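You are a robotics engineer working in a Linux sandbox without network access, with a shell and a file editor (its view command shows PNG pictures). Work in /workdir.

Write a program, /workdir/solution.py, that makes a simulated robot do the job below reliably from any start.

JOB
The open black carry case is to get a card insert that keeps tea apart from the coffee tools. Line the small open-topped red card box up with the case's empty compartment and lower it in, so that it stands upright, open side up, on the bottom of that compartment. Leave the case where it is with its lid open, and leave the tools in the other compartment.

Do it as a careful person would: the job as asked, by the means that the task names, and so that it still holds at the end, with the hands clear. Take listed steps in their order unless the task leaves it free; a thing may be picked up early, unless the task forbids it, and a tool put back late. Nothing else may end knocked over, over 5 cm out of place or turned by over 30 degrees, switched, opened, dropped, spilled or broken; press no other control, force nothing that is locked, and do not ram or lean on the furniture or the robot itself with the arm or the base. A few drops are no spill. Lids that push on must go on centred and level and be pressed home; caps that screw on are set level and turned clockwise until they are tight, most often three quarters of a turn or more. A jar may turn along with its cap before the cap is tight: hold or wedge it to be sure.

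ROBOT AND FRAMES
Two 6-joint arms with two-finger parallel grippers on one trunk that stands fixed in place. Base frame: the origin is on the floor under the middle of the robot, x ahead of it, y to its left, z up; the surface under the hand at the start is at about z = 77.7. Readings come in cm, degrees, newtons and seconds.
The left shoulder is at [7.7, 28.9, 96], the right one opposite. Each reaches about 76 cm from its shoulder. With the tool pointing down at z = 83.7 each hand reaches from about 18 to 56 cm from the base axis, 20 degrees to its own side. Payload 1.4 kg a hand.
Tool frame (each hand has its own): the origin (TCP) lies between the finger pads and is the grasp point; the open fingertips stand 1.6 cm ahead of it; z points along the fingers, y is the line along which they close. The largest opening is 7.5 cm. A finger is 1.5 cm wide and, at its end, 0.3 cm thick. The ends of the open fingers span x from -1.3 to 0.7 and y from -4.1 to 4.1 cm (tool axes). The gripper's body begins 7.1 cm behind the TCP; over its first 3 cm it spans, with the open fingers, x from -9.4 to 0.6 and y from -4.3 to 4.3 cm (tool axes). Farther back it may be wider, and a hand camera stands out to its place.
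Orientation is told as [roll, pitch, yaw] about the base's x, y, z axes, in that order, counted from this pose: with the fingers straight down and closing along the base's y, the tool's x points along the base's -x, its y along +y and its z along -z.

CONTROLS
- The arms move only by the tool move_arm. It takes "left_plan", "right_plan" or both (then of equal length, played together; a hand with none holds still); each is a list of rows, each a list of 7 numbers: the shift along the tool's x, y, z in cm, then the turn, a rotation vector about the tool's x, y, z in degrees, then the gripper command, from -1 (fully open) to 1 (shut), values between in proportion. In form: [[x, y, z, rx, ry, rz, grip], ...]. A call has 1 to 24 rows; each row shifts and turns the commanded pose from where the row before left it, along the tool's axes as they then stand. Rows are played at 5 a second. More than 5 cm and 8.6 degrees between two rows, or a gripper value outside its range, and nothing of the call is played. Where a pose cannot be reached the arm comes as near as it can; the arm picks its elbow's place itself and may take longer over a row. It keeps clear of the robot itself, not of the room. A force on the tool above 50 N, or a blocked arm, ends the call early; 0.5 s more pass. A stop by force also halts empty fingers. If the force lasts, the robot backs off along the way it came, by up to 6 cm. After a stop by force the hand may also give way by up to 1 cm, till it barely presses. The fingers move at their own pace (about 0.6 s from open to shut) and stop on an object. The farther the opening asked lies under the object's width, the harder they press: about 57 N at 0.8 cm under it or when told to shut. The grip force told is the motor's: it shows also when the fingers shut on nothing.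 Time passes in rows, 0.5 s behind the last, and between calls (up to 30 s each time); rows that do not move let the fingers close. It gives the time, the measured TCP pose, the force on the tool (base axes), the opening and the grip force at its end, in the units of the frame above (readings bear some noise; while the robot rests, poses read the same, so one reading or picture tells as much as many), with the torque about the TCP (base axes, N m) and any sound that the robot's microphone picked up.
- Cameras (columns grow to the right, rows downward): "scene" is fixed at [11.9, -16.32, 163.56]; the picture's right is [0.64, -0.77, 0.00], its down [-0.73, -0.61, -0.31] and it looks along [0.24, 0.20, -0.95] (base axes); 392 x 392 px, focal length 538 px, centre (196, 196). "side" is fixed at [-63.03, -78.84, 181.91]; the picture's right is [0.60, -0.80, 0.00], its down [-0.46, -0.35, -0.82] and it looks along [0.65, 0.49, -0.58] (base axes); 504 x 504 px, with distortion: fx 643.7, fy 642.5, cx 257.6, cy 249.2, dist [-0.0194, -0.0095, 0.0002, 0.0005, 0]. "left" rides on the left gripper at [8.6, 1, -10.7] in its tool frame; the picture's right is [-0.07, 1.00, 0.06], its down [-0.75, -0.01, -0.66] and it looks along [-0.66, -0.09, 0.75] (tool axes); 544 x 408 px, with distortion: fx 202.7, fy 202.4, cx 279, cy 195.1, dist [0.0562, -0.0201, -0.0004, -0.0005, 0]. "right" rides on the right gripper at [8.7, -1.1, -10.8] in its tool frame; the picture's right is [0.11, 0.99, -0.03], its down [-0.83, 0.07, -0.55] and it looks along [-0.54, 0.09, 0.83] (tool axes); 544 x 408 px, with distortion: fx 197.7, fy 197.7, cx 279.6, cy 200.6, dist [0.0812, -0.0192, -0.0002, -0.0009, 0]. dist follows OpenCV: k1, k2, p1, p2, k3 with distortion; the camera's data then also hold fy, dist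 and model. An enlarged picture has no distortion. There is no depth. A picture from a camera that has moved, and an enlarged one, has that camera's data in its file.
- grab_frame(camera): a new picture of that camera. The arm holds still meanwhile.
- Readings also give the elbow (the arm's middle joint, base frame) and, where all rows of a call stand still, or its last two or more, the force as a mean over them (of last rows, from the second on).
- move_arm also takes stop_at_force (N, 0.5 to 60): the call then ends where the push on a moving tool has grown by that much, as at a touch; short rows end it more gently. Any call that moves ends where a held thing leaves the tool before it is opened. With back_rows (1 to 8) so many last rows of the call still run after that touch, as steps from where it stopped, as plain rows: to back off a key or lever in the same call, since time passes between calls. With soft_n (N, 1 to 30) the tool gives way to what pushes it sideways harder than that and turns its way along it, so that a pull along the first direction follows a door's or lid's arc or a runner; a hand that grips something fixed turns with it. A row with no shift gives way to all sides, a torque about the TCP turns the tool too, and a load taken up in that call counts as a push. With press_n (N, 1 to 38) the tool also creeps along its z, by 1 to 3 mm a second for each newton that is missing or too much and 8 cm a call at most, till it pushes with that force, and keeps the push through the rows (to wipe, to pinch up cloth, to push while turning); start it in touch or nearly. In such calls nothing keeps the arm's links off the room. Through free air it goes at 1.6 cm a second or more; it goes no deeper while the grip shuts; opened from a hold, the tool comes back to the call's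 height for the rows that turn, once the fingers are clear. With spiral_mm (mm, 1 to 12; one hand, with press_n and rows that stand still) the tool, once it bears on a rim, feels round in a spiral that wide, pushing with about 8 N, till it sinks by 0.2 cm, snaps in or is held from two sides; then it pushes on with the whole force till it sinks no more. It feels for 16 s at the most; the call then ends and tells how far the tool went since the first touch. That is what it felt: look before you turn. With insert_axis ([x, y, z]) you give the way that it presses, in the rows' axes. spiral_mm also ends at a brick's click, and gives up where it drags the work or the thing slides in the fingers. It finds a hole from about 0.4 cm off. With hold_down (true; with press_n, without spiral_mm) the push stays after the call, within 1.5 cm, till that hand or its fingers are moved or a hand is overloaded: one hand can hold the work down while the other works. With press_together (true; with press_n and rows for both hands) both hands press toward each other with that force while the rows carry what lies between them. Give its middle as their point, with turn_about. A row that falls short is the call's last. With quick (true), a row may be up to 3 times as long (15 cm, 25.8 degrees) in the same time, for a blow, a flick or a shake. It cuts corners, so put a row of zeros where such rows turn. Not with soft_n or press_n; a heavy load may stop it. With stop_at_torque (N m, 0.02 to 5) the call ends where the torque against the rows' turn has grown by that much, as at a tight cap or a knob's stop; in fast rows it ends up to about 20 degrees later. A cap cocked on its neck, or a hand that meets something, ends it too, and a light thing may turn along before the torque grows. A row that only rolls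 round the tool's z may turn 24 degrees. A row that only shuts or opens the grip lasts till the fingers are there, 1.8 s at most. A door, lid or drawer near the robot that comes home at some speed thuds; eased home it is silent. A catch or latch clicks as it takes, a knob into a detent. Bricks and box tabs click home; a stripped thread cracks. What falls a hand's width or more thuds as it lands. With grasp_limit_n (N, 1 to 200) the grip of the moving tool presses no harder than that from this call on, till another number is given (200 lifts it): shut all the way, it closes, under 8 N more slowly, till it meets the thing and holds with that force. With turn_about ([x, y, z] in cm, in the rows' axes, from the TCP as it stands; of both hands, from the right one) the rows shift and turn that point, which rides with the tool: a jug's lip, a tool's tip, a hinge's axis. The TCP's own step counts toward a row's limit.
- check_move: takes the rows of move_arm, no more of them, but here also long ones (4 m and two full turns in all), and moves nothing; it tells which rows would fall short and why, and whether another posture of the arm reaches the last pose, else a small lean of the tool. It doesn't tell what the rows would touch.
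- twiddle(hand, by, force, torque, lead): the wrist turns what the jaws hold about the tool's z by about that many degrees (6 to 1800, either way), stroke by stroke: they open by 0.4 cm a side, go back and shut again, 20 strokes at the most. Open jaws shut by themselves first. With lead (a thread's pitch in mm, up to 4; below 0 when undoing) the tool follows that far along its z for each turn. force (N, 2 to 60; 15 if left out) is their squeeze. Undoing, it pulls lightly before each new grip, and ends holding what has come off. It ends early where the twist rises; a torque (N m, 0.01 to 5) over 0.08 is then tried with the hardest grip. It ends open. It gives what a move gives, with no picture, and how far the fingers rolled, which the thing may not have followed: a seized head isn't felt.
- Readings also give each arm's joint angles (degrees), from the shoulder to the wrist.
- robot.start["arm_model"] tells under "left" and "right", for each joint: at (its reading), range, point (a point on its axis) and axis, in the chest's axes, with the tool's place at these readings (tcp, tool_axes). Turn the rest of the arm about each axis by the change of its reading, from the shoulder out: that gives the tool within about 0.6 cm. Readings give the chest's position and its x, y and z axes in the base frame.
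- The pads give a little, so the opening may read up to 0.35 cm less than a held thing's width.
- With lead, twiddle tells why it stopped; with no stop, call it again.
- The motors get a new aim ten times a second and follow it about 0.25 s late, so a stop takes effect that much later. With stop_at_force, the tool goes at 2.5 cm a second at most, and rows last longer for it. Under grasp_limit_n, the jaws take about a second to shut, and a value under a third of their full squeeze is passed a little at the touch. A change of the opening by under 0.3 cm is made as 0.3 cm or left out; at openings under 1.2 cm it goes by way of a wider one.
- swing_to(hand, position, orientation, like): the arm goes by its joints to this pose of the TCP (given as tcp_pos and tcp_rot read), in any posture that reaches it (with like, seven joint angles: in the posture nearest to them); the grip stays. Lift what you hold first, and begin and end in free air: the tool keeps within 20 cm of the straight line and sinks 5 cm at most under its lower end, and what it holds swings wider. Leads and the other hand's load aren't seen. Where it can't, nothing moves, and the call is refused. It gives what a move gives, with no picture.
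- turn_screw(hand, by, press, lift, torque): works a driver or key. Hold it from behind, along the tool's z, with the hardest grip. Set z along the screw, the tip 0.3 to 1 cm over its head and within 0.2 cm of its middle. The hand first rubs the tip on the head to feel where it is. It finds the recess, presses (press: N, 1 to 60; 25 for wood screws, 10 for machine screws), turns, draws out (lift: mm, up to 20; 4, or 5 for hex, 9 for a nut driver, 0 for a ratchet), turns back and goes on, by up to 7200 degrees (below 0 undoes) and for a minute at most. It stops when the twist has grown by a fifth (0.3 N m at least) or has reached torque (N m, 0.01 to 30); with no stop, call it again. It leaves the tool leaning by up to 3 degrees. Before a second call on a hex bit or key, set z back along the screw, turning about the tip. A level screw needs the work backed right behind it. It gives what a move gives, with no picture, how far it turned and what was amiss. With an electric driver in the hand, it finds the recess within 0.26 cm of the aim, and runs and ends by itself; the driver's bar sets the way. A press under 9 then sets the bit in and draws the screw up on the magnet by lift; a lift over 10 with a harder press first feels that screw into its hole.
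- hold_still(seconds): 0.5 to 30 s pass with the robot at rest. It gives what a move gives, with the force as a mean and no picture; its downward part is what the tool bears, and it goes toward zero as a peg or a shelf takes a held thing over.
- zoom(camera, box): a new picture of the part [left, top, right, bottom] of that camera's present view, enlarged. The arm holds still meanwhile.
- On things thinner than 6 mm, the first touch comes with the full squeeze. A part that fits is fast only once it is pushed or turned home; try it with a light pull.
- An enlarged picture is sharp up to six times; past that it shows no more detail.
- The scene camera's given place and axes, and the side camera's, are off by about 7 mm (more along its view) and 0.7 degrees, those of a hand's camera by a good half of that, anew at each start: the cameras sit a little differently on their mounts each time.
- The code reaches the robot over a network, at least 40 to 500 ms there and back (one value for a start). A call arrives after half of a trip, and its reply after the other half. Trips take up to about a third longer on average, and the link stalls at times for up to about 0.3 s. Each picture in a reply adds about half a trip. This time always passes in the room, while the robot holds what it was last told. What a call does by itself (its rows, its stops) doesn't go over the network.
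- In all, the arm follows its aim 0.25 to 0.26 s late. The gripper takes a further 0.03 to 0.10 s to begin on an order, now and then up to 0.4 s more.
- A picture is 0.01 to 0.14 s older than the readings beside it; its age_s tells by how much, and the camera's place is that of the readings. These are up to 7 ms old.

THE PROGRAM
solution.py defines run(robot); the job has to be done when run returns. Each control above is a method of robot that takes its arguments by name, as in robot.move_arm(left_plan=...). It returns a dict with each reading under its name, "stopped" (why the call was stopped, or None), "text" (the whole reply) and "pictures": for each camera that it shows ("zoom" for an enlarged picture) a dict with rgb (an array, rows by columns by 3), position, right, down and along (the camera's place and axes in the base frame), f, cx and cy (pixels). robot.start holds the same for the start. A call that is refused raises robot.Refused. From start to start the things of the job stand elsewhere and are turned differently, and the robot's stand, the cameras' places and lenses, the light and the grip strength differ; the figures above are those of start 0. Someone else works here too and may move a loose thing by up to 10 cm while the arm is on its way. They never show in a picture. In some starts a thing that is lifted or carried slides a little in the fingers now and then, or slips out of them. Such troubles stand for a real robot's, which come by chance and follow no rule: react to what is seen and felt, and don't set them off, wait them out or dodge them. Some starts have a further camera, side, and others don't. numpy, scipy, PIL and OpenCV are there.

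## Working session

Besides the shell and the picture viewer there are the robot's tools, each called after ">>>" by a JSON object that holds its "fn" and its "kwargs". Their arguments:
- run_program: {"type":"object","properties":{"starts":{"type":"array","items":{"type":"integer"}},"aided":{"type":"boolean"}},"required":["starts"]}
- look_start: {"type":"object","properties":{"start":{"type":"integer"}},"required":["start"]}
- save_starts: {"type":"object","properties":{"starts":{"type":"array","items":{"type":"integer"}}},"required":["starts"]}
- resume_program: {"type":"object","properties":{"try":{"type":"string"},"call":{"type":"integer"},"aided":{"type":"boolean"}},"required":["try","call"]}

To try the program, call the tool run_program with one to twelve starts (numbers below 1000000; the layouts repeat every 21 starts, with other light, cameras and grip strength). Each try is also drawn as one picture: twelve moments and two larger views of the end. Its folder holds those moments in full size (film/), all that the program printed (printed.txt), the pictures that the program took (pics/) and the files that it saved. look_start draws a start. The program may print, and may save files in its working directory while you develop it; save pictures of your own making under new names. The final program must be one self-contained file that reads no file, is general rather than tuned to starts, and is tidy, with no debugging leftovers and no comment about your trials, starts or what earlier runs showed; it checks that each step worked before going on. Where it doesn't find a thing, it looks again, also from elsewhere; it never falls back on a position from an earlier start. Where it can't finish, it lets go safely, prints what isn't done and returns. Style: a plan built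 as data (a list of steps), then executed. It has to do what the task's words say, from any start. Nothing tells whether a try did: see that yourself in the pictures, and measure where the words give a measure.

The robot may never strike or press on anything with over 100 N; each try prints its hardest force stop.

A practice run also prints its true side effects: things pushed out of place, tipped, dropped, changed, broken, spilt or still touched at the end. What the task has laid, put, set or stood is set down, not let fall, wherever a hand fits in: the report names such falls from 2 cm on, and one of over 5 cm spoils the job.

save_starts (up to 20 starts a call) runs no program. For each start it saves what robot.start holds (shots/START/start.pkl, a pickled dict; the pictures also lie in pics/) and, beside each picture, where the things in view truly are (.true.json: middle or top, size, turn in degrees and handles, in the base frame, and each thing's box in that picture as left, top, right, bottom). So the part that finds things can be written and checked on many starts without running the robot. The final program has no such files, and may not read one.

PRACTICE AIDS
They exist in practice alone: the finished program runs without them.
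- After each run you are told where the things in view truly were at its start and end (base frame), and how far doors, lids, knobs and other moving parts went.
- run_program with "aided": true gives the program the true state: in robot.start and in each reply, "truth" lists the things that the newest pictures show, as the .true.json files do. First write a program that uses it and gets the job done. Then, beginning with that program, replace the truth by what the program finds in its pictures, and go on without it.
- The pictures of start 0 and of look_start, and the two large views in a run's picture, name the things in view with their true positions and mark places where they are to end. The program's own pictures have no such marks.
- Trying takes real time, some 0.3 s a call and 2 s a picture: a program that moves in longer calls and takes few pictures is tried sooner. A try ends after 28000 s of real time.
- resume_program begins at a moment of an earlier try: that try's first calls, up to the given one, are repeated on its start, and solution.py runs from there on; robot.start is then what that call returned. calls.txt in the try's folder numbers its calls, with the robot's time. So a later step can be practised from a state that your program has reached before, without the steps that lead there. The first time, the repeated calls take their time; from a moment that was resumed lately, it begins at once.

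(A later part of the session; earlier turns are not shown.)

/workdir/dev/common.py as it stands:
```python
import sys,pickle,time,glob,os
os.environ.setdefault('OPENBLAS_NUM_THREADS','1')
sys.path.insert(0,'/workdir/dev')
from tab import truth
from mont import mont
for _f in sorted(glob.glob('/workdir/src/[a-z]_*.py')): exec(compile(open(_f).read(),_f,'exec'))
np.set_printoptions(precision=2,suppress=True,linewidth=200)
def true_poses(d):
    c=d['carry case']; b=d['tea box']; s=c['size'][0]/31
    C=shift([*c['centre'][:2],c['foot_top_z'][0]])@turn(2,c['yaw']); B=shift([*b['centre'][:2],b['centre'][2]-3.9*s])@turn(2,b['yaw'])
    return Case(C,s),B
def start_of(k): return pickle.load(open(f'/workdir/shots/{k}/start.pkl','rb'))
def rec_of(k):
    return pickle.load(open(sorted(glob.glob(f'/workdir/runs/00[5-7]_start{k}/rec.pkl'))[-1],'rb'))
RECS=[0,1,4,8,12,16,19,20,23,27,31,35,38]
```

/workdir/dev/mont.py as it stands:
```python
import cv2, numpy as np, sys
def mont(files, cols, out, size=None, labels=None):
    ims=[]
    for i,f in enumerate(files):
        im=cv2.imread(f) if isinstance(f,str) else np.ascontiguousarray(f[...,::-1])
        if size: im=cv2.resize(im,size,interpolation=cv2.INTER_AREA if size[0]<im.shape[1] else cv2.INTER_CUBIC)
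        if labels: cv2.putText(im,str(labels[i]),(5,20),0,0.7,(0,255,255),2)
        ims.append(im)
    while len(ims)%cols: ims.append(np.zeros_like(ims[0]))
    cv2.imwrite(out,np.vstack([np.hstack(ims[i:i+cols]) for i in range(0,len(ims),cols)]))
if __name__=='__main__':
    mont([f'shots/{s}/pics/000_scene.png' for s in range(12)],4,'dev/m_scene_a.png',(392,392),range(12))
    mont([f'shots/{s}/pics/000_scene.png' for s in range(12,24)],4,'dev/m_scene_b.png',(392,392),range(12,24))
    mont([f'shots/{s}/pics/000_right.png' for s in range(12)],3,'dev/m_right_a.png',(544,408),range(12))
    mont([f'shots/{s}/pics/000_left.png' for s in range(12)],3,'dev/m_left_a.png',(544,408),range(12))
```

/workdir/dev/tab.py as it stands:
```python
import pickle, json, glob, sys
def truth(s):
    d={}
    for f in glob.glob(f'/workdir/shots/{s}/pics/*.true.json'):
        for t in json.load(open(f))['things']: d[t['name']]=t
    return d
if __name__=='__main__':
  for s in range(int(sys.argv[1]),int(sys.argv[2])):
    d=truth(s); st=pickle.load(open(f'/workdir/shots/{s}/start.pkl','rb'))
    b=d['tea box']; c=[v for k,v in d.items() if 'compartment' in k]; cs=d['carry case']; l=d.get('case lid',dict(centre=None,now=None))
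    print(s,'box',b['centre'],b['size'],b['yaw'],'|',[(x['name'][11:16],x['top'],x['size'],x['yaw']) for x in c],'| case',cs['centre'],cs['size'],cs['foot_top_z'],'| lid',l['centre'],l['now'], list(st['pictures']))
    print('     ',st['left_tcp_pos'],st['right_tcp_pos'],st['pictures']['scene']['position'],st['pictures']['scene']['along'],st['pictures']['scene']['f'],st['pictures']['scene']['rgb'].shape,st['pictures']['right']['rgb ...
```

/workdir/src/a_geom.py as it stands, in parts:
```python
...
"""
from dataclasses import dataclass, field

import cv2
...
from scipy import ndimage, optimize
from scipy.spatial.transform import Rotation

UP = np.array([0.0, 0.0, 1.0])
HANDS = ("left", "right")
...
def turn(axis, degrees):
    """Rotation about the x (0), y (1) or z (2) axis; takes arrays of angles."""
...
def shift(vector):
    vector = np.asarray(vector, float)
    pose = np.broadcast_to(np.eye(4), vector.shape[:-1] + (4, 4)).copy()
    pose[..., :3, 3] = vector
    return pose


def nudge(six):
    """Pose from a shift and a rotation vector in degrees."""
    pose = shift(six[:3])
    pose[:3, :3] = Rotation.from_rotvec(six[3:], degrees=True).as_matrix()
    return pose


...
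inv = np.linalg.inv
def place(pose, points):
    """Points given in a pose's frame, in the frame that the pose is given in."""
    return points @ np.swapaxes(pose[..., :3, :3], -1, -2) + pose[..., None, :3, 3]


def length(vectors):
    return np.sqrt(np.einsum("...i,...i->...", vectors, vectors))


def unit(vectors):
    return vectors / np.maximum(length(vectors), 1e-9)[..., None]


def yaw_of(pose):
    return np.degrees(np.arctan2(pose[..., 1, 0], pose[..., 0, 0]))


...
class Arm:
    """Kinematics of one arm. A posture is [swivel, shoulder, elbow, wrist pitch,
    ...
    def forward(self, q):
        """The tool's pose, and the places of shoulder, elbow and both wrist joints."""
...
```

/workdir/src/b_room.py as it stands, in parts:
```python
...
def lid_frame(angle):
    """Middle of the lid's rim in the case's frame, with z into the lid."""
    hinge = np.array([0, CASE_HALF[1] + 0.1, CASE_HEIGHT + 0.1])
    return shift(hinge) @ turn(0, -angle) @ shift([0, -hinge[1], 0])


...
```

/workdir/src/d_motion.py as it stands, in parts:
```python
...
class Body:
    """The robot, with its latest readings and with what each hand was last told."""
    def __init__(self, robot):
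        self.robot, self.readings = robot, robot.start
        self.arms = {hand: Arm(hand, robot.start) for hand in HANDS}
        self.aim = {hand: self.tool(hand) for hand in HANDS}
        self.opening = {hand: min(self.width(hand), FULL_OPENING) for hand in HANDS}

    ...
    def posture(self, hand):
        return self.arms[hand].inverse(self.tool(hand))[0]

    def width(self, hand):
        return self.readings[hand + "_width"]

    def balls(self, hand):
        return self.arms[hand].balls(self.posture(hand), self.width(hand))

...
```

View /workdir/dev/t.png

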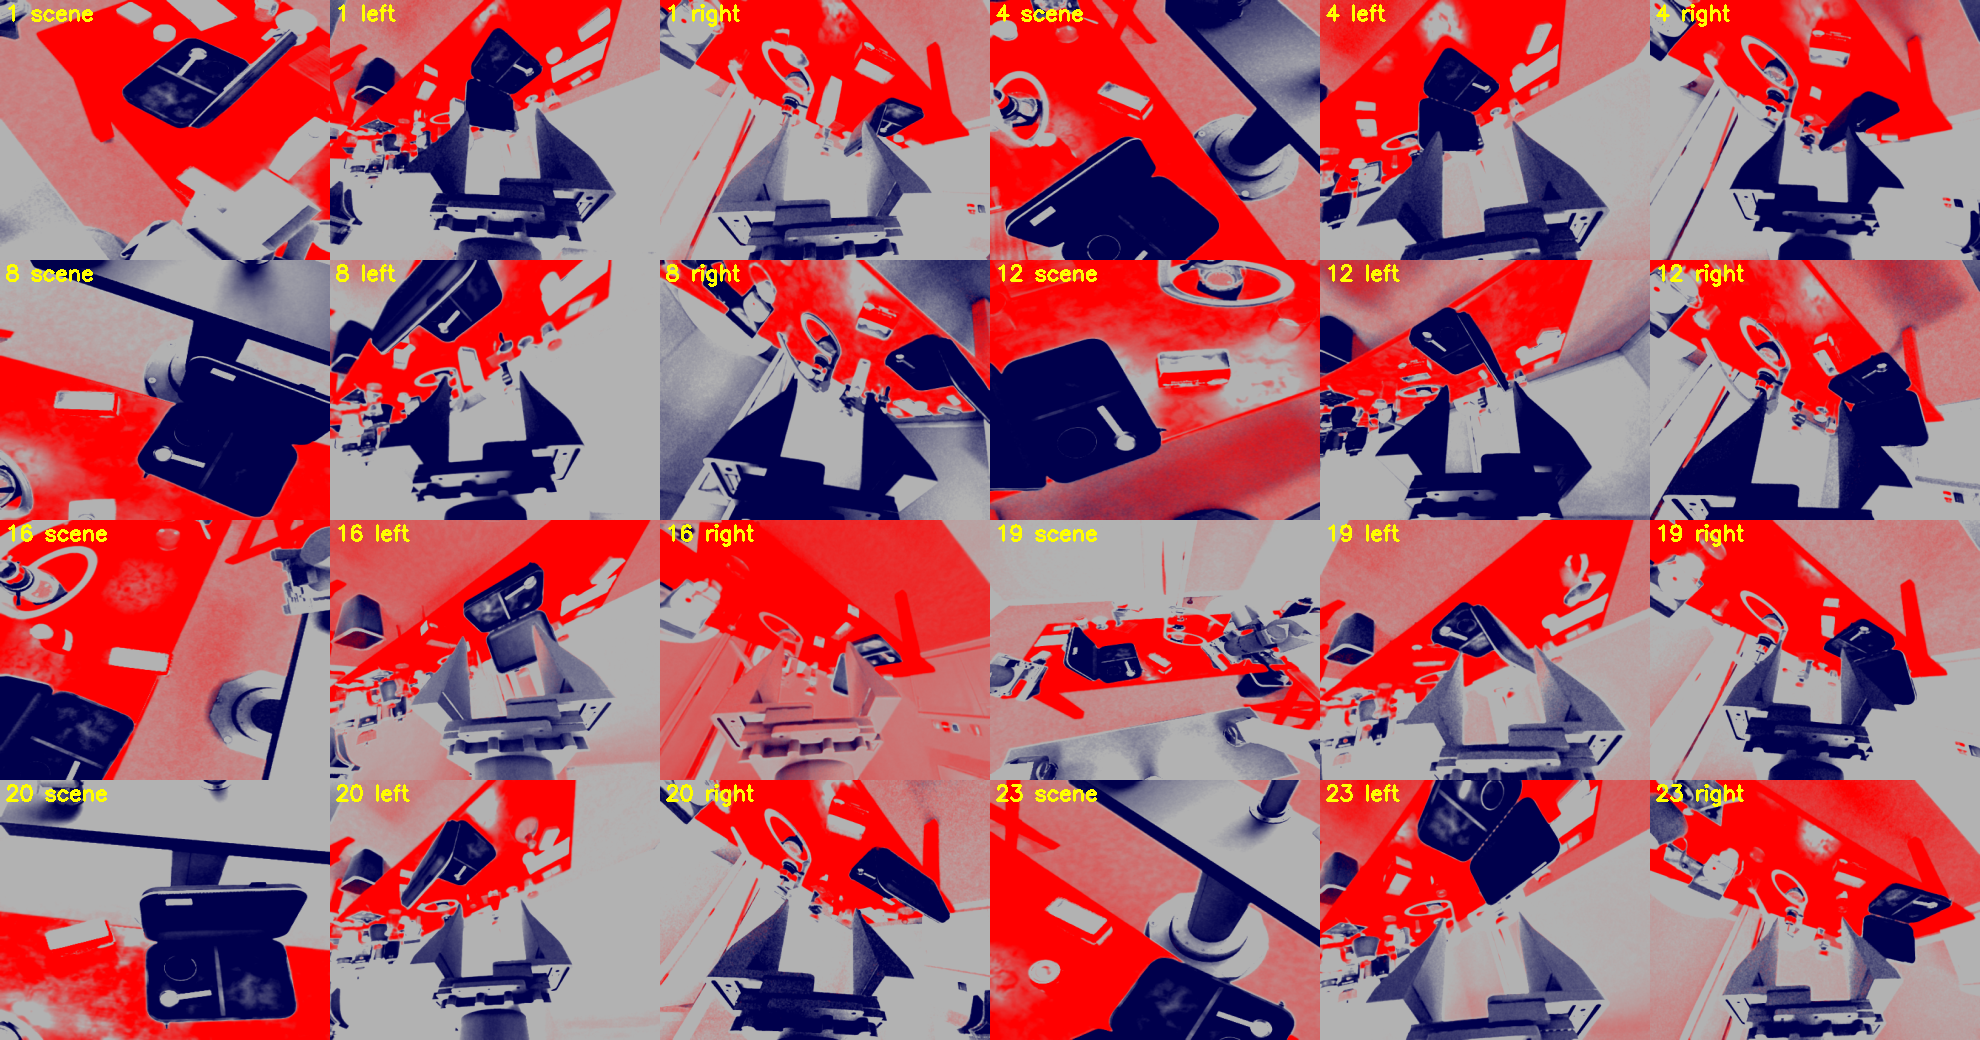

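```bash
cd /workdir && python -c "
import sys; sys.path.insert(0,'dev')
from common import *
ims=[];lab=[]
for k,tags in ((23,['zoomcase right','over right']),(20,['zoomcase left','zoomcase right']),(31,['zoomcase left','hover left','hover right']),(38,['zoomcase right','hover left','hover right'])):
    R=rec_of(k)
    for r in R['rec']:
      for c,p in r['pics']:
        if r['tag']+' '+c in tags: ims.append(np.uint8(255*(p['rgb']/255.)**0.7)); lab.append(str(k)+' '+c)
print(p['right'].tolist(),p['position'].tolist(),R['rec'][-1]['readings'])
mont(ims[:9],3,'dev/t.png',(640,480),lab)
"
```

```text
[0.3209, -0.9471, 0.0] [17.06, -7.3, 175.13] {'stopped': None, 'text': "t: 53.5\nleft_tcp_pos: [28.26, 28.66, 112.09]\nleft_tcp_rot: [13.0, -28.7, -32.7]\nleft_force: [0.8, 1.7, 0.8]\nleft_ft_torque: [-0.01, -0.05, 0.04]\nleft_width: 2.44\nleft_gripper_force: 0.0\nleft_joint angles: [8.0, -21.4, 0.0, 91.0, 79.1, 90.5, -21.5]\nleft_elbow: [-1.6, 31.09, 120.6]\nright_tcp_pos: [27.86, -28.64, 111.93]\nright_tcp_rot: [-12.4, -28.4, 32.8]\nright_force: [1.9, -0.5, 3.3]\nright_ft_torque: [0.0, 0.05, -0.01]\nright_width: 7.49\nright_gripper_force: 0.0\nright_joint angles: [7.7, -21.9, 0.0, 91.4, 79.6, 89.8, -21.9]\nright_elbow: [-1.82, -31.11, 120.51]\nleft joints allow a turn about the tool's z of: [100.0, -160.0]\nchest position: [0.0, -0.0, 96.0]\nchest axes: [[1.0, 0.0, 0.0], [0.0, 1.0, 0.0], [0.0, 0.0, 1.0]]", 't': 53.5, 'left_tcp_pos': [28.26, 28.66, 112.09], 'left_tcp_rot': [13.0, -28.7, -32.7], 'left_force': [0.8, 1.7, 0.8], 'left_ft_torque': [-0.01, -0.05, 0.04], 'left_width': 2.44, 'left_gripper_force': 0.0, 'left_joint angles': [8.0, -21.4, 0.0, 91.0, 79.1, 90.5, -21.5], 'left_elbow': [-1.6, 31.09, 120.6], 'right_tcp_pos': [27.86, -28.64, 111.93], 'right_tcp_rot': [-12.4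, -28.4, 32.8], 'right_force': [1.9, -0.5, 3.3], 'right_ft_torque': [0.0, 0.05, -0.01], 'right_width': 7.49, 'right_gripper_force': 0.0, 'right_joint angles': [7.7, -21.9, 0.0, 91.4, 79.6, 89.8, -21.9], 'right_elbow': [-1.82, -31.11, 120.51], "left joints allow a turn about the tool's z of": [100.0, -160.0], 'chest position': [0.0, -0.0, 96.0], 'chest axes': [[1.0, 0.0, 0.0], [0.0, 1.0, 0.0], [0.0, 0.0, 1.0]]}
```

View /workdir/dev/t.png

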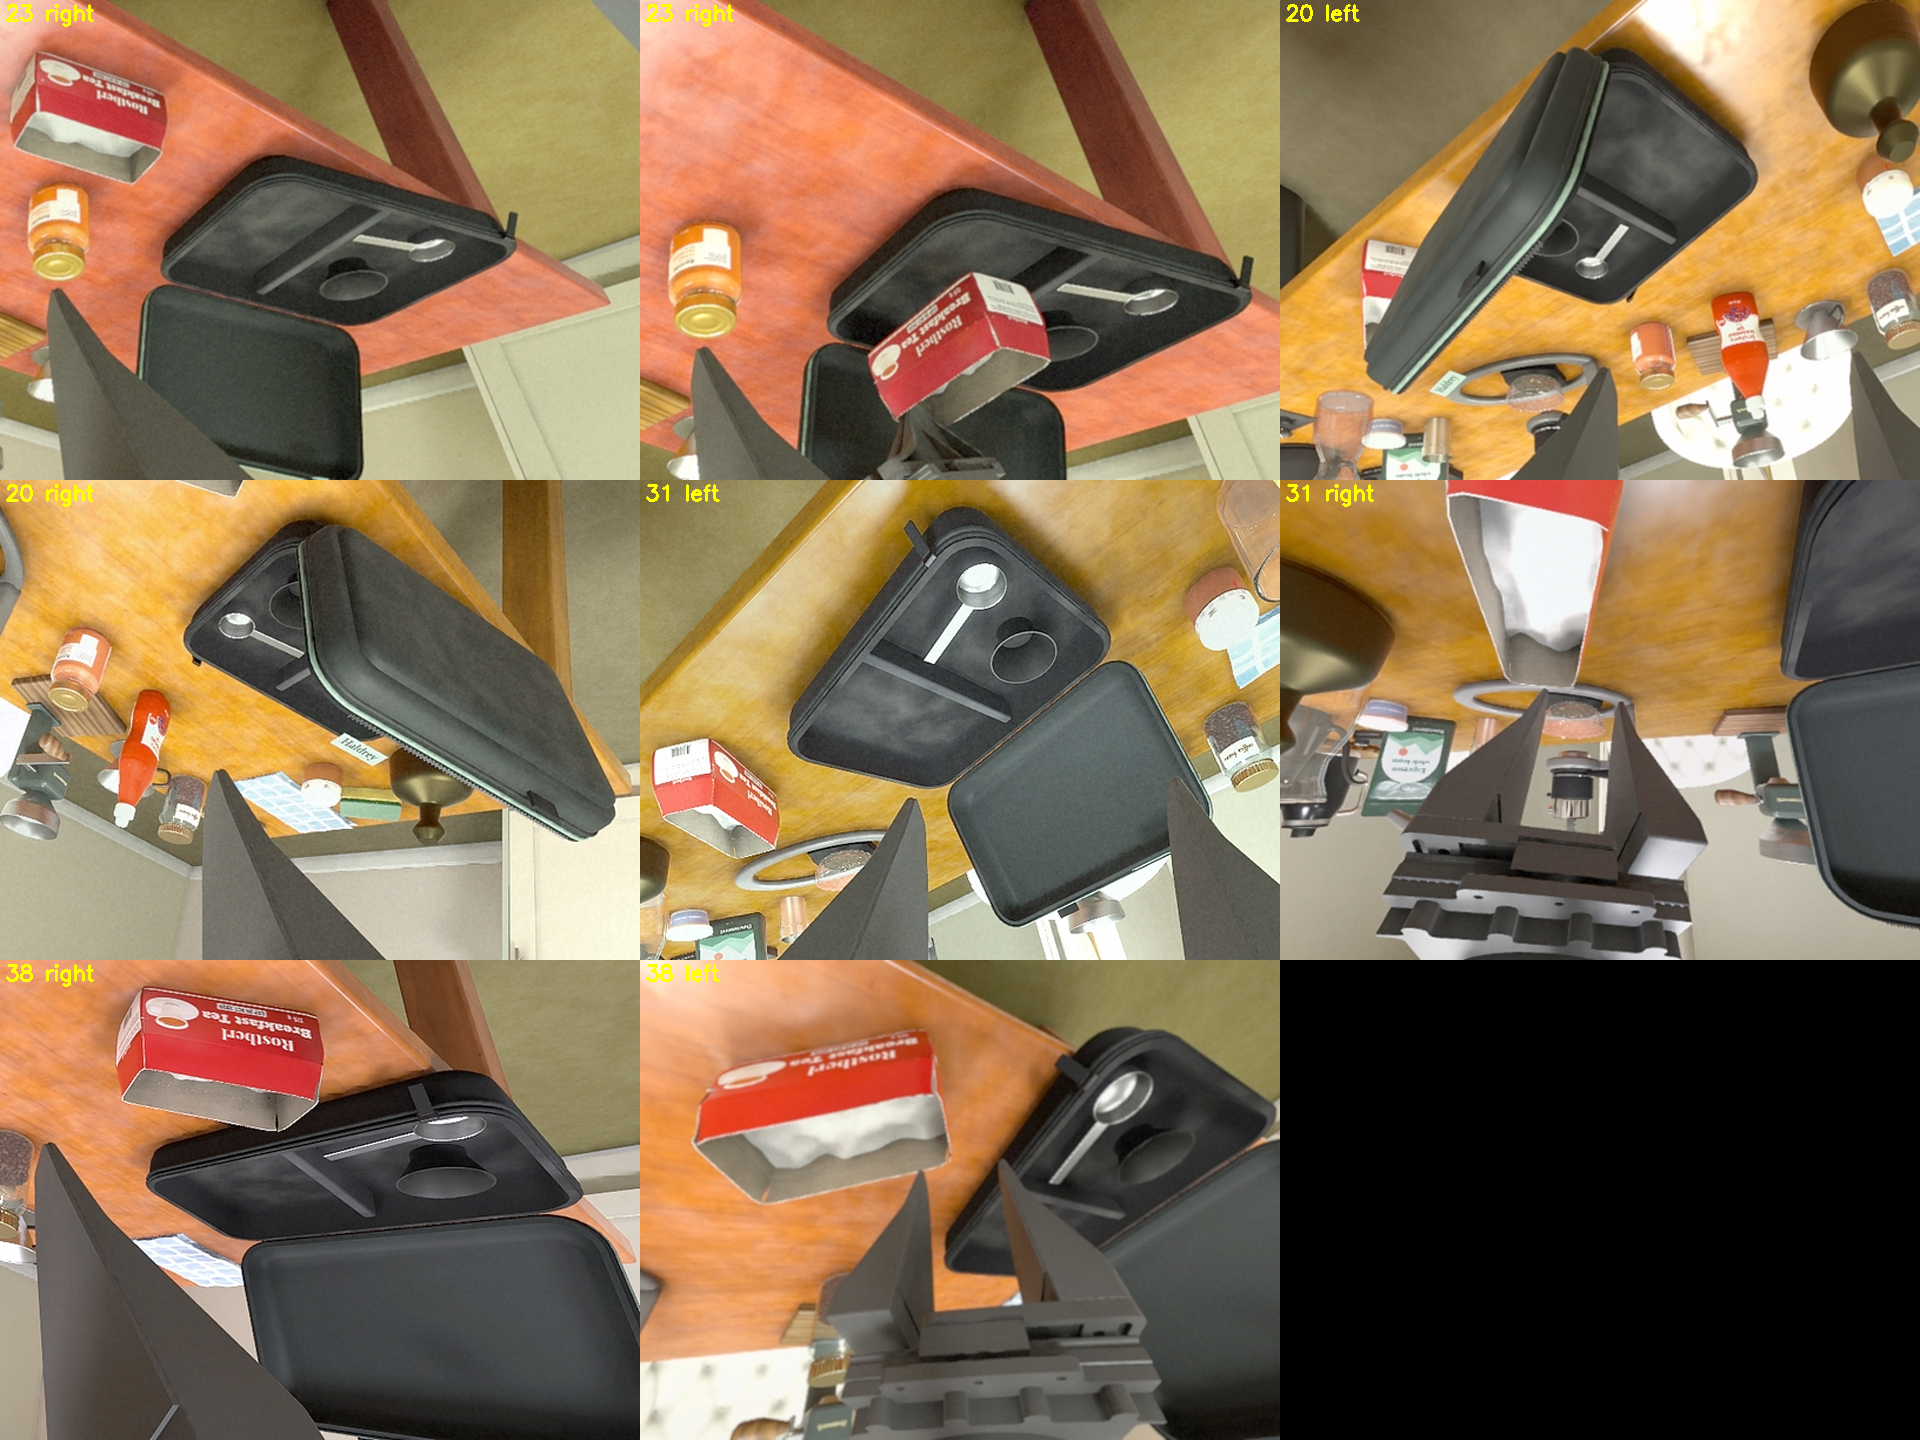

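```bash
cd /workdir && python - <<'EOF'
import re
p='src/a_geom.py'; s=open(p).read()
s=s.replace('''    pose = shift(six[:3])
    pose[:3, :3] = Rotation.from_rotvec(six[3:], degrees=True).as_matrix()
    return pose
''','''    pose = shift(six[..., :3])
    pose[..., :3, :3] = Rotation.from_rotvec(six[..., 3:], degrees=True).as_matrix()
    return pose
''')
s=s.replace('''def nudge(six):''','''def scale(factor):
    pose = np.eye(4) * np.asarray(factor)[..., None, None]
    pose[..., 3, 3] = 1
    return pose


def nudge(six):''')
open(p,'w').write(s)
EOF
cat > src/c_vision.py <<'EOF'


# ---------------------------------------------------------------- shapes

BLACK, RED, OPENING = range(3)      # what lies on the inner side of an edge


def ring(half, corner, height):
    """Points round a level rectangle with round corners."""
    angles = np.radians([0, 30, 60, 90] if corner else [0])
    quarter = np.asarray(half) - corner + corner * np.c_[np.cos(angles), np.sin(angles)]
    return [(x * a, y * b, height) for x, y in quarter for a in (-1, 1) for b in (-1, 1)]


class Shell:
    """A convex body through the given rings, open at the first, with points along its edges."""

    def __init__(self, rings, skin, mouth, spacing):
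        corners = np.vstack([ring(*sizes) for sizes in rings])
        hull = ConvexHull(corners)
        is_mouth = (np.abs(corners[hull.simplices, 2] - corners[0, 2]) < 1e-6).all(1)
        points, steps, faces = [], [], []
        for face, neighbours in enumerate(hull.neighbors):
            for k, other in enumerate(neighbours):
                if face < other and length(hull.equations[face] - hull.equations[other]) > 1e-4:
                    a, b = corners[np.delete(hull.simplices[face], k)]
                    count = int(length(b - a) / spacing) + 1
                    points += list(a + (b - a) * (np.arange(count)[:, None] + 0.5) / count)
                    steps += [(b - a) / count] * count
                    faces += [(face, other)] * count
        self.points, self.steps = np.array(points), np.array(steps)
        self.normals = hull.equations[np.array(faces), :3]
        self.kinds = np.where(is_mouth, mouth, skin)[np.array(faces)]
        self.planes, first = np.unique(hull.equations.round(4), axis=0, return_index=True)
        self.mouth = is_mouth[first].argmax()

    def outline(self, eye):
        """The edges that show from a place in the body's frame."""
        rays = unit(eye - self.points)
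        facing = np.einsum("nfi,ni->nf", self.normals, rays) > 0
        creased = facing.all(1) & (self.kinds[:, 0] != self.kinds[:, 1])
        shown = np.flatnonzero(creased | (facing[:, 0] != facing[:, 1]))
        across = np.cross(self.steps[shown], rays[shown])
        kinds = np.where(facing[shown], self.kinds[shown], -1)
        outer = self.normals[shown, kinds.argmin(1)]
        inner = self.normals[shown, kinds.argmax(1)]
        beyond = outer - inner * (outer * inner).sum(1, keepdims=True)
        outward = unit(across) * np.sign((across * beyond).sum(1, keepdims=True))
        return Outline(self.points[shown], outward, unit(self.steps[shown]), length(across), kinds.max(1))

    def hides(self, points, eye, also_behind=False):
        """Which of the points the body covers, or else stands behind."""
        heights = points @ self.planes[:, :3].T + self.planes[:, 3] - 0.3
        slopes = (eye - points) @ self.planes[:, :3].T + 1e-9
        leaves = np.where(slopes > 0, -heights / slopes, np.inf)
        enters = np.where(slopes < 0, -heights / slopes, -np.inf).max(1)
        if also_behind:
            return enters < np.minimum(leaves.min(1), 1)
        through_mouth = (enters < 0) & (leaves.argmin(1) == self.mouth)
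        return (np.maximum(enters, 0) < np.minimum(leaves.min(1), 1)) & ~through_mouth


class Outline(NamedTuple):
    points: np.ndarray
    outward: np.ndarray
    along: np.ndarray
    lengths: np.ndarray
    kinds: np.ndarray

    def only(self, chosen):
        return Outline(*(column[chosen] for column in self))


SHELLS = {
    "tray": Shell([(CASE_HALF, CASE_CORNER, CASE_HEIGHT - 0.1), (CASE_HALF - 0.3, CASE_CORNER - 0.3, 1.2),
                   (CASE_HALF - 1.3, CASE_CORNER - 1.3, 0.0)], BLACK, BLACK, 2.5),
    "lid": Shell([(CASE_HALF, CASE_CORNER, 0.1), (CASE_HALF - 0.3, CASE_CORNER - 0.3, LID_DEPTH - 1.2),
                  (CASE_HALF - 1.3, CASE_CORNER - 1.3, LID_DEPTH)], BLACK, BLACK, 2.5),
    "box": Shell([((BOX_HALF_LENGTH - 0.5, BOX_HALF_WIDTH - 0.5), 0, BOX_HEIGHT),
                  ((BOX_HALF_LENGTH, BOX_HALF_WIDTH), 0, 4.7), ((BOX_HALF_LENGTH, BOX_HALF_WIDTH), 0, 0)], RED, OPENING, 1.0),
}
PARTS = {"case": ("tray", "lid"), "box": ("box",)}


# ---------------------------------------------------------------- pictures

class View:
    """One picture, with its camera's data and the arms as they stood."""

    def __init__(self, camera, picture, body):
        self.camera = camera
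        self.pose = np.eye(4)
        self.pose[:3] = np.transpose([picture[key] for key in ("right", "down", "along", "position")])
        self.focal = np.array([picture["f"], picture.get("fy", picture["f"])], np.float32)
        self.centre = np.array([picture["cx"], picture["cy"]], np.float32)
        self.bulge = np.array(picture.get("dist", (0, 0))[:2], np.float32)
        self.rgb = cv2.GaussianBlur(np.asarray(picture["rgb"], np.float32), (0, 0), 0.7)
        self.size = np.array(self.rgb.shape[1::-1])
        red, green, blue = np.moveaxis(np.log(self.rgb + 15), -1, 0)
        warmth, crimson = red - 0.67 * green - 0.33 * blue, red - green - 0.4 * np.maximum(green - blue, 0)
        self.colours = np.stack([red, warmth, crimson], -1)
        self.postures = {hand: body.posture(hand) for hand in HANDS}
        self.balls = {hand: body.models[hand].balls(body.posture(hand), body.width(hand)) for hand in HANDS}

    def pixels(self, points):
        """Where points in the camera's frame show, and whether that is in the picture."""
        x, y, z = np.moveaxis(points, -1, 0)
        near = 1 / np.maximum(z, 0.1)
        squared = np.minimum((x * x + y * y) * near * near, 3)
        near *= 1 + squared * (self.bulge[0] + squared * self.bulge[1])
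        column, row = x * near * self.focal[0] + self.centre[0], y * near * self.focal[1] + self.centre[1]
        return column, row, (z > 2) & (column > 1) & (row > 1) & (column < self.size[0] - 1) & (row < self.size[1] - 1)

    def read(self, image, points):
        column, row, inside = self.pixels(points.astype(np.float32))
        flat = (-1, np.prod(column.shape[1:]))
        values = cv2.remap(image, column.reshape(flat) - 0.5, row.reshape(flat) - 0.5, cv2.INTER_LINEAR,
                           borderMode=cv2.BORDER_REPLICATE)
        return values.reshape(column.shape + (3,)), inside


def contrast(change, kinds):
    """How well a change of colour across an edge suits its kind, from -1 to 1."""
    light, warmth, crimson = np.moveaxis(change, -1, 0)
    strength = np.where(kinds == BLACK, (light + warmth) / 0.6,
                        np.where(kinds == RED, -crimson / 0.22, np.maximum(warmth / 0.25, -light / 0.4 - 1)))
    return np.tanh(strength * np.abs(strength))


def evidence(view, outline, poses, reach, samples=3):
    """For each pose in the camera's frame, the length of outline that has a fitting edge
    within reach, less a share of the length that has none."""
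    if not len(outline.points):
        return np.zeros(len(poses))
    offsets = reach * (np.arange(samples) + 0.75) / samples * np.array([[-1], [1]])
    points = (outline.points + offsets[..., None, None] * outline.outward).astype(np.float32)
    colours, inside = view.read(view.colours, place(poses.astype(np.float32), points.reshape(-1, 3)))
    colours, inside = colours.reshape(-1, *points.shape), inside.reshape(-1, *points.shape[:-1])
    fit = np.maximum(contrast(colours[:, 1] - colours[:, 0], outline.kinds), -0.5) - 0.25
    return (fit * inside[:, 0] * inside[:, 1]).mean(1) @ outline.lengths


@dataclass
class Edges:
    """Points of a part, each with the plane through the camera in which it was seen."""
    view: View
    part: str
    points: np.ndarray
    planes: np.ndarray
    spread: np.ndarray      # in radians
    lengths: np.ndarray
    strength: np.ndarray


def find_edges(view, part, outline, pose, reach):
    """Looks across the outline, up to `reach` cm either way, for the edge in the picture."""
    points = place(pose, outline.points)
    outward, along = outline.outward @ pose[:3, :3].T, outline.along @ pose[:3, :3].T
    pixel = length(points) / view.focal[0]
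    step = np.maximum(reach / 10, 0.5 * pixel)
    line = points[:, None] + (np.arange(-15, 16) * step[:, None])[..., None] * outward[:, None]
    colours, inside = view.read(view.colours, line)
    colours = ndimage.uniform_filter1d(colours, 3, axis=1)
    fit = np.maximum(contrast(colours[:, 8:] - colours[:, :-8], outline.kinds[:, None]), 0) * inside[:, 8:] * inside[:, :-8]
    rgb = view.read(view.rgb, line)[0]
    sharpness = np.sqrt(length(rgb[:, 5:-3] - rgb[:, 3:-5]))
    best = 1 + (fit * sharpness * np.exp(-(np.arange(-11, 12) / 12) ** 2))[:, 1:-1].argmax(1)
    rows = np.arange(len(points))
    before, peak, after = (sharpness[rows, best + k] for k in (-1, 0, 1))
    between = np.clip(0.5 * (after - before) / np.maximum(2 * peak - before - after, 1e-6), -0.7, 0.7)
    seen = points + ((best - 11 + between) * step)[:, None] * outward
    spread = np.hypot(np.where(outline.kinds == BLACK, 0.13, 0.08), 0.5 * pixel) / length(points)
    return Edges(view, part, outline.points, unit(np.cross(seen, along)), spread, outline.lengths, fit[rows, best])


# ---------------------------------------------------------------- estimate

# Layout of the estimated values. Joint and camera errors are against the readings.
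CASE_SPOT, TABLE, SIZE, LID_ANGLE, BOX_SIZE, BOX_POSE = [0, 1, 2], 3, 4, 5, 6, np.arange(7, 13)
BOX_SPOT = BOX_POSE[[0, 1, 5]]
JOINT_ERROR = {"left": np.arange(13, 19), "right": np.arange(19, 25)}
CAMERA_ERROR = {"left": np.arange(25, 31), "right": np.arange(31, 37), "scene": np.arange(37, 43)}
JOINT_DOUBT = np.array([1.0, 1.0, 1.5, 2.5, 2.5, 2.5])


class Estimate:
    """Where case, box, hands and cameras truly are, with the covariance of it all."""

    def __init__(self, models):
        self.models = models
        self.x, doubt = np.zeros(43), np.zeros(43)
        self.x[[TABLE, SIZE, LID_ANGLE, BOX_SIZE]] = 75, 1, 105, 1
        doubt[:13] = [30, 30, 90, 6, 0.07, 5, 0.02] + [1] * 6
        for hand in HANDS:
            doubt[JOINT_ERROR[hand]] = JOINT_DOUBT
            doubt[CAMERA_ERROR[hand]] = 0.25, 0.25, 0.35, 0.3, 0.3, 0.3
        doubt[CAMERA_ERROR["scene"]] = 0.5, 0.5, 0.9, 0.5, 0.5, 0.5
        self.covariance = np.diag(doubt ** 2)
        self.covariance[TABLE, SIZE] = self.covariance[SIZE, TABLE] = 0.95 * doubt[TABLE] * doubt[SIZE]
        self.known, self.holder, self.hold = set(), None, np.eye(4)

    def copy(self):
        twin = copy(self)
        twin.x, twin.covariance, twin.known = self.x.copy(), self.covariance.copy(), set(self.known)
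        return twin

    def assume(self, values, guess, doubt):
        self.x[values] = guess
        self.covariance[values] = self.covariance[:, values] = 0
        self.loosen(values, doubt)

    def loosen(self, values, doubt):
        self.covariance[values, values] += np.square(doubt)

    def tool(self, hand, postures, x):
        return self.models[hand].forward(postures[hand] + x[..., JOINT_ERROR[hand]])[0]

    def correction(self, hand, postures, x):
        return self.tool(hand, postures, x) @ inv(self.models[hand].forward(postures[hand])[0])

    def camera(self, view, x):
        pose = view.pose @ nudge(x[..., CAMERA_ERROR[view.camera]])
        return self.correction(view.camera, view.postures, x) @ pose if view.camera in HANDS else pose

    def pose(self, part, postures, x):
        """Pose and size of a part."""
        table, size = shift(x[..., TABLE, None] * UP), x[..., SIZE]
        if part == "box":
            six = x[..., BOX_POSE]
            base = self.tool(self.holder, postures, x) if self.holder else table
            turned = turn(2, six[..., 5]) @ turn(1, six[..., 4]) @ turn(0, six[..., 3])
            return base @ shift(six[..., :3]) @ turned @ self.hold, size * x[..., BOX_SIZE]
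        tray = table @ shift(x[..., CASE_SPOT] * (1, 1, 0)) @ turn(2, x[..., CASE_SPOT[2]])
        return (tray if part == "tray" else tray @ scale(size) @ lid_frame(x[..., LID_ANGLE]) @ scale(1 / size)), size

    def seen_from(self, view, part, x, camera=None):
        """Takes a part's points to the camera's frame."""
        pose, size = self.pose(part, view.postures, x)
        return inv(self.camera(view, x) if camera is None else camera) @ pose @ scale(size)

    def outline(self, view, part, x, behind_arms=False):
        """The part's outline, as far as nothing known hides it."""
        pose = self.seen_from(view, part, x)
        outline = SHELLS[part].outline(inv(pose)[:3, 3])
        points = place(pose, outline.points)
        hidden = np.zeros(len(points), bool)
        for other in {name for thing in self.known for name in PARTS[thing]} - {part}:
            back = inv(self.seen_from(view, other, x))
            hidden |= SHELLS[other].hides(place(back, points), back[:3, 3], "box" not in (part, other))
        return outline.only(~hidden if behind_arms else ~hidden & ~self.arms_hide(view, points, x, part != "box"))

    def arms_hide(self, view, points, x, also_behind):
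        hidden = np.zeros(len(points), bool)
        for hand, (centres, radii) in view.balls.items():
            centres = place(inv(self.camera(view, x)) @ self.correction(hand, view.postures, x), centres)
            ahead = unit(points) @ centres.T
            crossed = (length(centres) ** 2 - ahead ** 2 < radii ** 2) & (ahead > radii)
            hidden |= (crossed & (also_behind | (ahead - radii / 2 < length(points)[:, None]))).any(1)
        return hidden

    def align(self, view, thing):
        """The likely values that best lay the thing's outline on the picture."""
        random = np.random.default_rng(0)
        root = np.linalg.cholesky(self.covariance)
        probe = self.x + np.vstack([np.zeros(len(root)), 0.01 * root.T])
        rays = np.hstack([unit(place(self.seen_from(view, part, probe), SHELLS[part].points[::6])) for part in PARTS[thing]])
        distance = length(self.seen_from(view, PARTS[thing][0], self.x)[:3, 3])
        modes, sway, _ = np.linalg.svd((rays[1:] - rays[0]).reshape(len(root), -1), full_matrices=False)
        modes, sway = (root @ modes[:, :7]).T, sway[:7] * 100 * distance / np.sqrt(rays.shape[1])
        trials, reach = random.normal(0, 1.3, (900, 7)), np.clip(0.6 * sway[0], 0.5, 2.5 if thing == "case" else 1.5)
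        best = trials[0] = np.zeros(7)
        while True:
            x = self.x + trials @ modes
            camera = self.camera(view, x)
            score = sum(evidence(view, self.outline(view, part, self.x + best @ modes),
                                 self.seen_from(view, part, x, camera), reach, 2) for part in PARTS[thing])
            elite = trials[np.argsort(0.5 * (trials ** 2).sum(1) - score)[:20]]
            best = elite[0]
            if reach < 0.55:
                return self.x + best @ modes
            reach *= 0.75
            parents = elite[random.integers(0, 20, (3, 300))]
            noise = random.normal(0, 1, (300, 7)) * np.minimum(0.25 * reach / sway, 0.5)
            trials = np.vstack([elite, parents[0] + 0.5 * (parents[1] - parents[2]) + noise])

    def misses(self, edges, x):
        rays = unit(place(self.seen_from(edges.view, edges.part, x), edges.points))
        return (rays * edges.planes).sum(-1) / edges.spread

    def solve(self, all_edges, x, tolerance):
        """Values and covariance that agree best with this estimate and with the edges."""
        prior = inv(self.covariance)
        for _ in range(3):
            probe = x + np.vstack([np.zeros(len(x)), 1e-4 * np.eye(len(x))])
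            curvature, slope = prior.copy(), prior @ (x - self.x)
            for edges in all_edges:
                misses = self.misses(edges, probe)
                rates = (misses[1:] - misses[0]) / 1e-4
                weights = 0.15 * edges.lengths * edges.strength / (1 + (misses[0] / tolerance) ** 2) ** 2
                curvature += (rates * weights) @ rates.T
                slope += (rates * weights) @ misses[0]
            x = x - np.linalg.solve(curvature, slope)
        return x, inv(curvature)

    def match(self, view, thing):
        """Fits the thing to the picture, without taking the result over."""
        x = self.align(view, thing)
        for reach, tolerance in ((0.9, 8), (0.6, 5), (0.4, 3.5)):
            found = []
            for part in PARTS[thing]:
                outline, pose = self.outline(view, part, x), self.seen_from(view, part, x)
                outline = outline.only(view.pixels(place(pose, outline.points))[2])
                if len(outline.points):
                    found.append(find_edges(view, part, outline, pose, reach))
            x, covariance = self.solve(found, x, tolerance)
        expected = sum(edges.lengths.sum() for edges in found)
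        seen = sum((edges.lengths * edges.strength)[np.abs(self.misses(edges, x)) < 2].sum() for edges in found)
        surprise = (x - self.x) @ np.linalg.solve(self.covariance, x - self.x)
        return Match(x, covariance, found, expected, seen, surprise)


@dataclass
class Match:
    x: np.ndarray
    covariance: np.ndarray
    edges: list
    expected: float     # length of outline that should show
    seen: float         # length of outline that does
    surprise: float
EOF
python - <<'EOF'
p='/workdir/src/a_geom.py'; s=open(p).read()
s=s.replace('from dataclasses import dataclass, field\n','from copy import copy\nfrom dataclasses import dataclass\nfrom typing import NamedTuple\n').replace('from scipy.spatial.transform','from scipy.spatial import ConvexHull\nfrom scipy.spatial.transform')
open(p,'w').write(s)
p='/workdir/src/d_motion.py'; s=open(p).read()
s=s.replace("        self.arms = {hand: Arm(hand, robot.start) for hand in HANDS}\n","        self.models = {hand: Arm(hand, robot.start) for hand in HANDS}\n        self.arms = {hand: Arm(hand, robot.start) for hand in HANDS}\n")
open(p,'w').write(s)
EOF
cat >> dev/common.py <<'EOF'
class Fake:
    def __init__(s,st): s.start=st
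def overlay(est,view,x=None,edges=(),size=None,parts=None,crop=None):
    x=est.x if x is None else x
    K=2; im=cv2.resize(np.uint8(255*(np.clip(view.rgb,0,255)/255)**0.8),None,fx=K,fy=K,interpolation=cv2.INTER_CUBIC)
    pts=[]
    for part in parts or [p for t in est.known for p in PARTS[t]]:
        o=est.outline(view,part,x); P=est.seen_from(view,part,x)
        a=view.pixels(place(P,o.points-o.along*o.lengths[:,None]*.35)); b=view.pixels(place(P,o.points+o.along*o.lengths[:,None]*.35))
        for i in np.flatnonzero(a[2]&b[2]):
            cv2.line(im,(int(a[0][i]*K*16)-8,int(a[1][i]*K*16)-8),(int(b[0][i]*K*16)-8,int(b[1][i]*K*16)-8),[(0,255,0),(0,255,255),(0,0,255)][o.kinds[i]],1,cv2.LINE_AA,4); pts.append((a[0][i]*K,a[1][i]*K))
    if crop and pts:
        lo,hi=np.min(pts,0),np.max(pts,0); c=(lo+hi)/2; w=max(hi[0]-lo[0],(hi[1]-lo[1])*4/3)*crop+20
        im=cv2.getRectSubPix(im,(int(w),int(w*.75)),tuple(map(float,c)))
    return im
EOF
cat > dev/v1.py <<'EOF'
import sys; sys.path.insert(0,'/workdir/dev')
from common import *
ims=[];lab=[]
for k in eval(sys.argv[1]):
    R=rec_of(k); body=Body(Fake(R['start'])); est=Estimate(body.models)
    case,B=true_poses(R['rec'][0]['truth'])
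    est.assume(CASE_SPOT,[*case.pose[:2,3],yaw_of(case.pose)],[.05,.05,.3]); est.assume([TABLE,SIZE],[case.table,case.size],[.05,.002])
    est.assume(BOX_POSE,[*B[:2,3],0,0,0,yaw_of(B)],[.05,.05,.02,.1,.1,.3]); est.known={'case','box'}
    for r in R['rec'][:3]:
        body.readings=r['readings']
        for c,p in r['pics']:
            v=View(c,p,body)
            for th in ('case','box'):
                t=time.time(); m=est.match(v,th); 
                print(k,r['tag'],c,th,'exp %.0f seen %.0f (%.2f) surprise %.1f  %.2fs'%(m.expected,m.seen,m.seen/(m.expected+1e-6),m.surprise,time.time()-t))
                if m.seen>0.4*m.expected: est.x,est.covariance=m.x,m.covariance
            if r['tag']!='survey': ims.append(overlay(est,v,parts=PARTS[r['tag'][4:]],crop=1.1)); lab.append(f'{k} {c}')
    print(est.x[5:7],est.x[13:25],est.x[25:])
mont(ims,3,'dev/t.png',(640,480),lab)
EOF
python dev/v1.py "[23]"
```

```text
23 survey scene case exp 65 seen 54 (0.83) surprise 1.0  0.03s
23 survey scene box exp 61 seen 30 (0.49) surprise 5.6  0.02s
23 survey left case exp 111 seen 108 (0.98) surprise 3.5  0.07s
23 survey left box exp 57 seen 32 (0.57) surprise 1.5  0.02s
23 survey right case exp 109 seen 108 (0.98) surprise 2.7  0.07s
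23 survey right box exp 62 seen 35 (0.56) surprise 2.4  0.02s
23 zoomcase scene case exp 65 seen 54 (0.83) surprise 0.2  0.02s
23 zoomcase scene box exp 61 seen 33 (0.53) surprise 0.9  0.02s
23 zoomcase left case exp 111 seen 105 (0.95) surprise 0.5  0.04s
23 zoomcase left box exp 57 seen 33 (0.58) surprise 1.0  0.02s
23 zoomcase right case exp 108 seen 99 (0.91) surprise 0.7  0.03s
23 zoomcase right box exp 62 seen 39 (0.62) surprise 2.3  0.02s
23 zoombox scene case exp 0 seen 0 (0.00) surprise 0.0  0.02s
23 zoombox scene box exp 61 seen 38 (0.62) surprise 0.4  0.02s
23 zoombox left case exp 2 seen 0 (0.01) surprise 0.0  0.03s
23 zoombox left box exp 57 seen 37 (0.65) surprise 1.1  0.03s
23 zoombox right case exp 10 seen 10 (1.00) surprise 0.1  0.03s
23 zoombox right box exp 62 seen 41 (0.66) surprise 1.0  0.03s
[103.96   0.95] [-0.89 -0.49 -1.37 -2.2   0.94  1.85 -0.57 -0.35  2.3   2.77  0.42 -0.21] [-0.1   0.08  0.03 -0.03 -0.02  0.05 -0.07 -0.25 -0.1   0.02  0.    0.02  0.22 -0.31 -0.35 -0.62  0.14  0.12]
```

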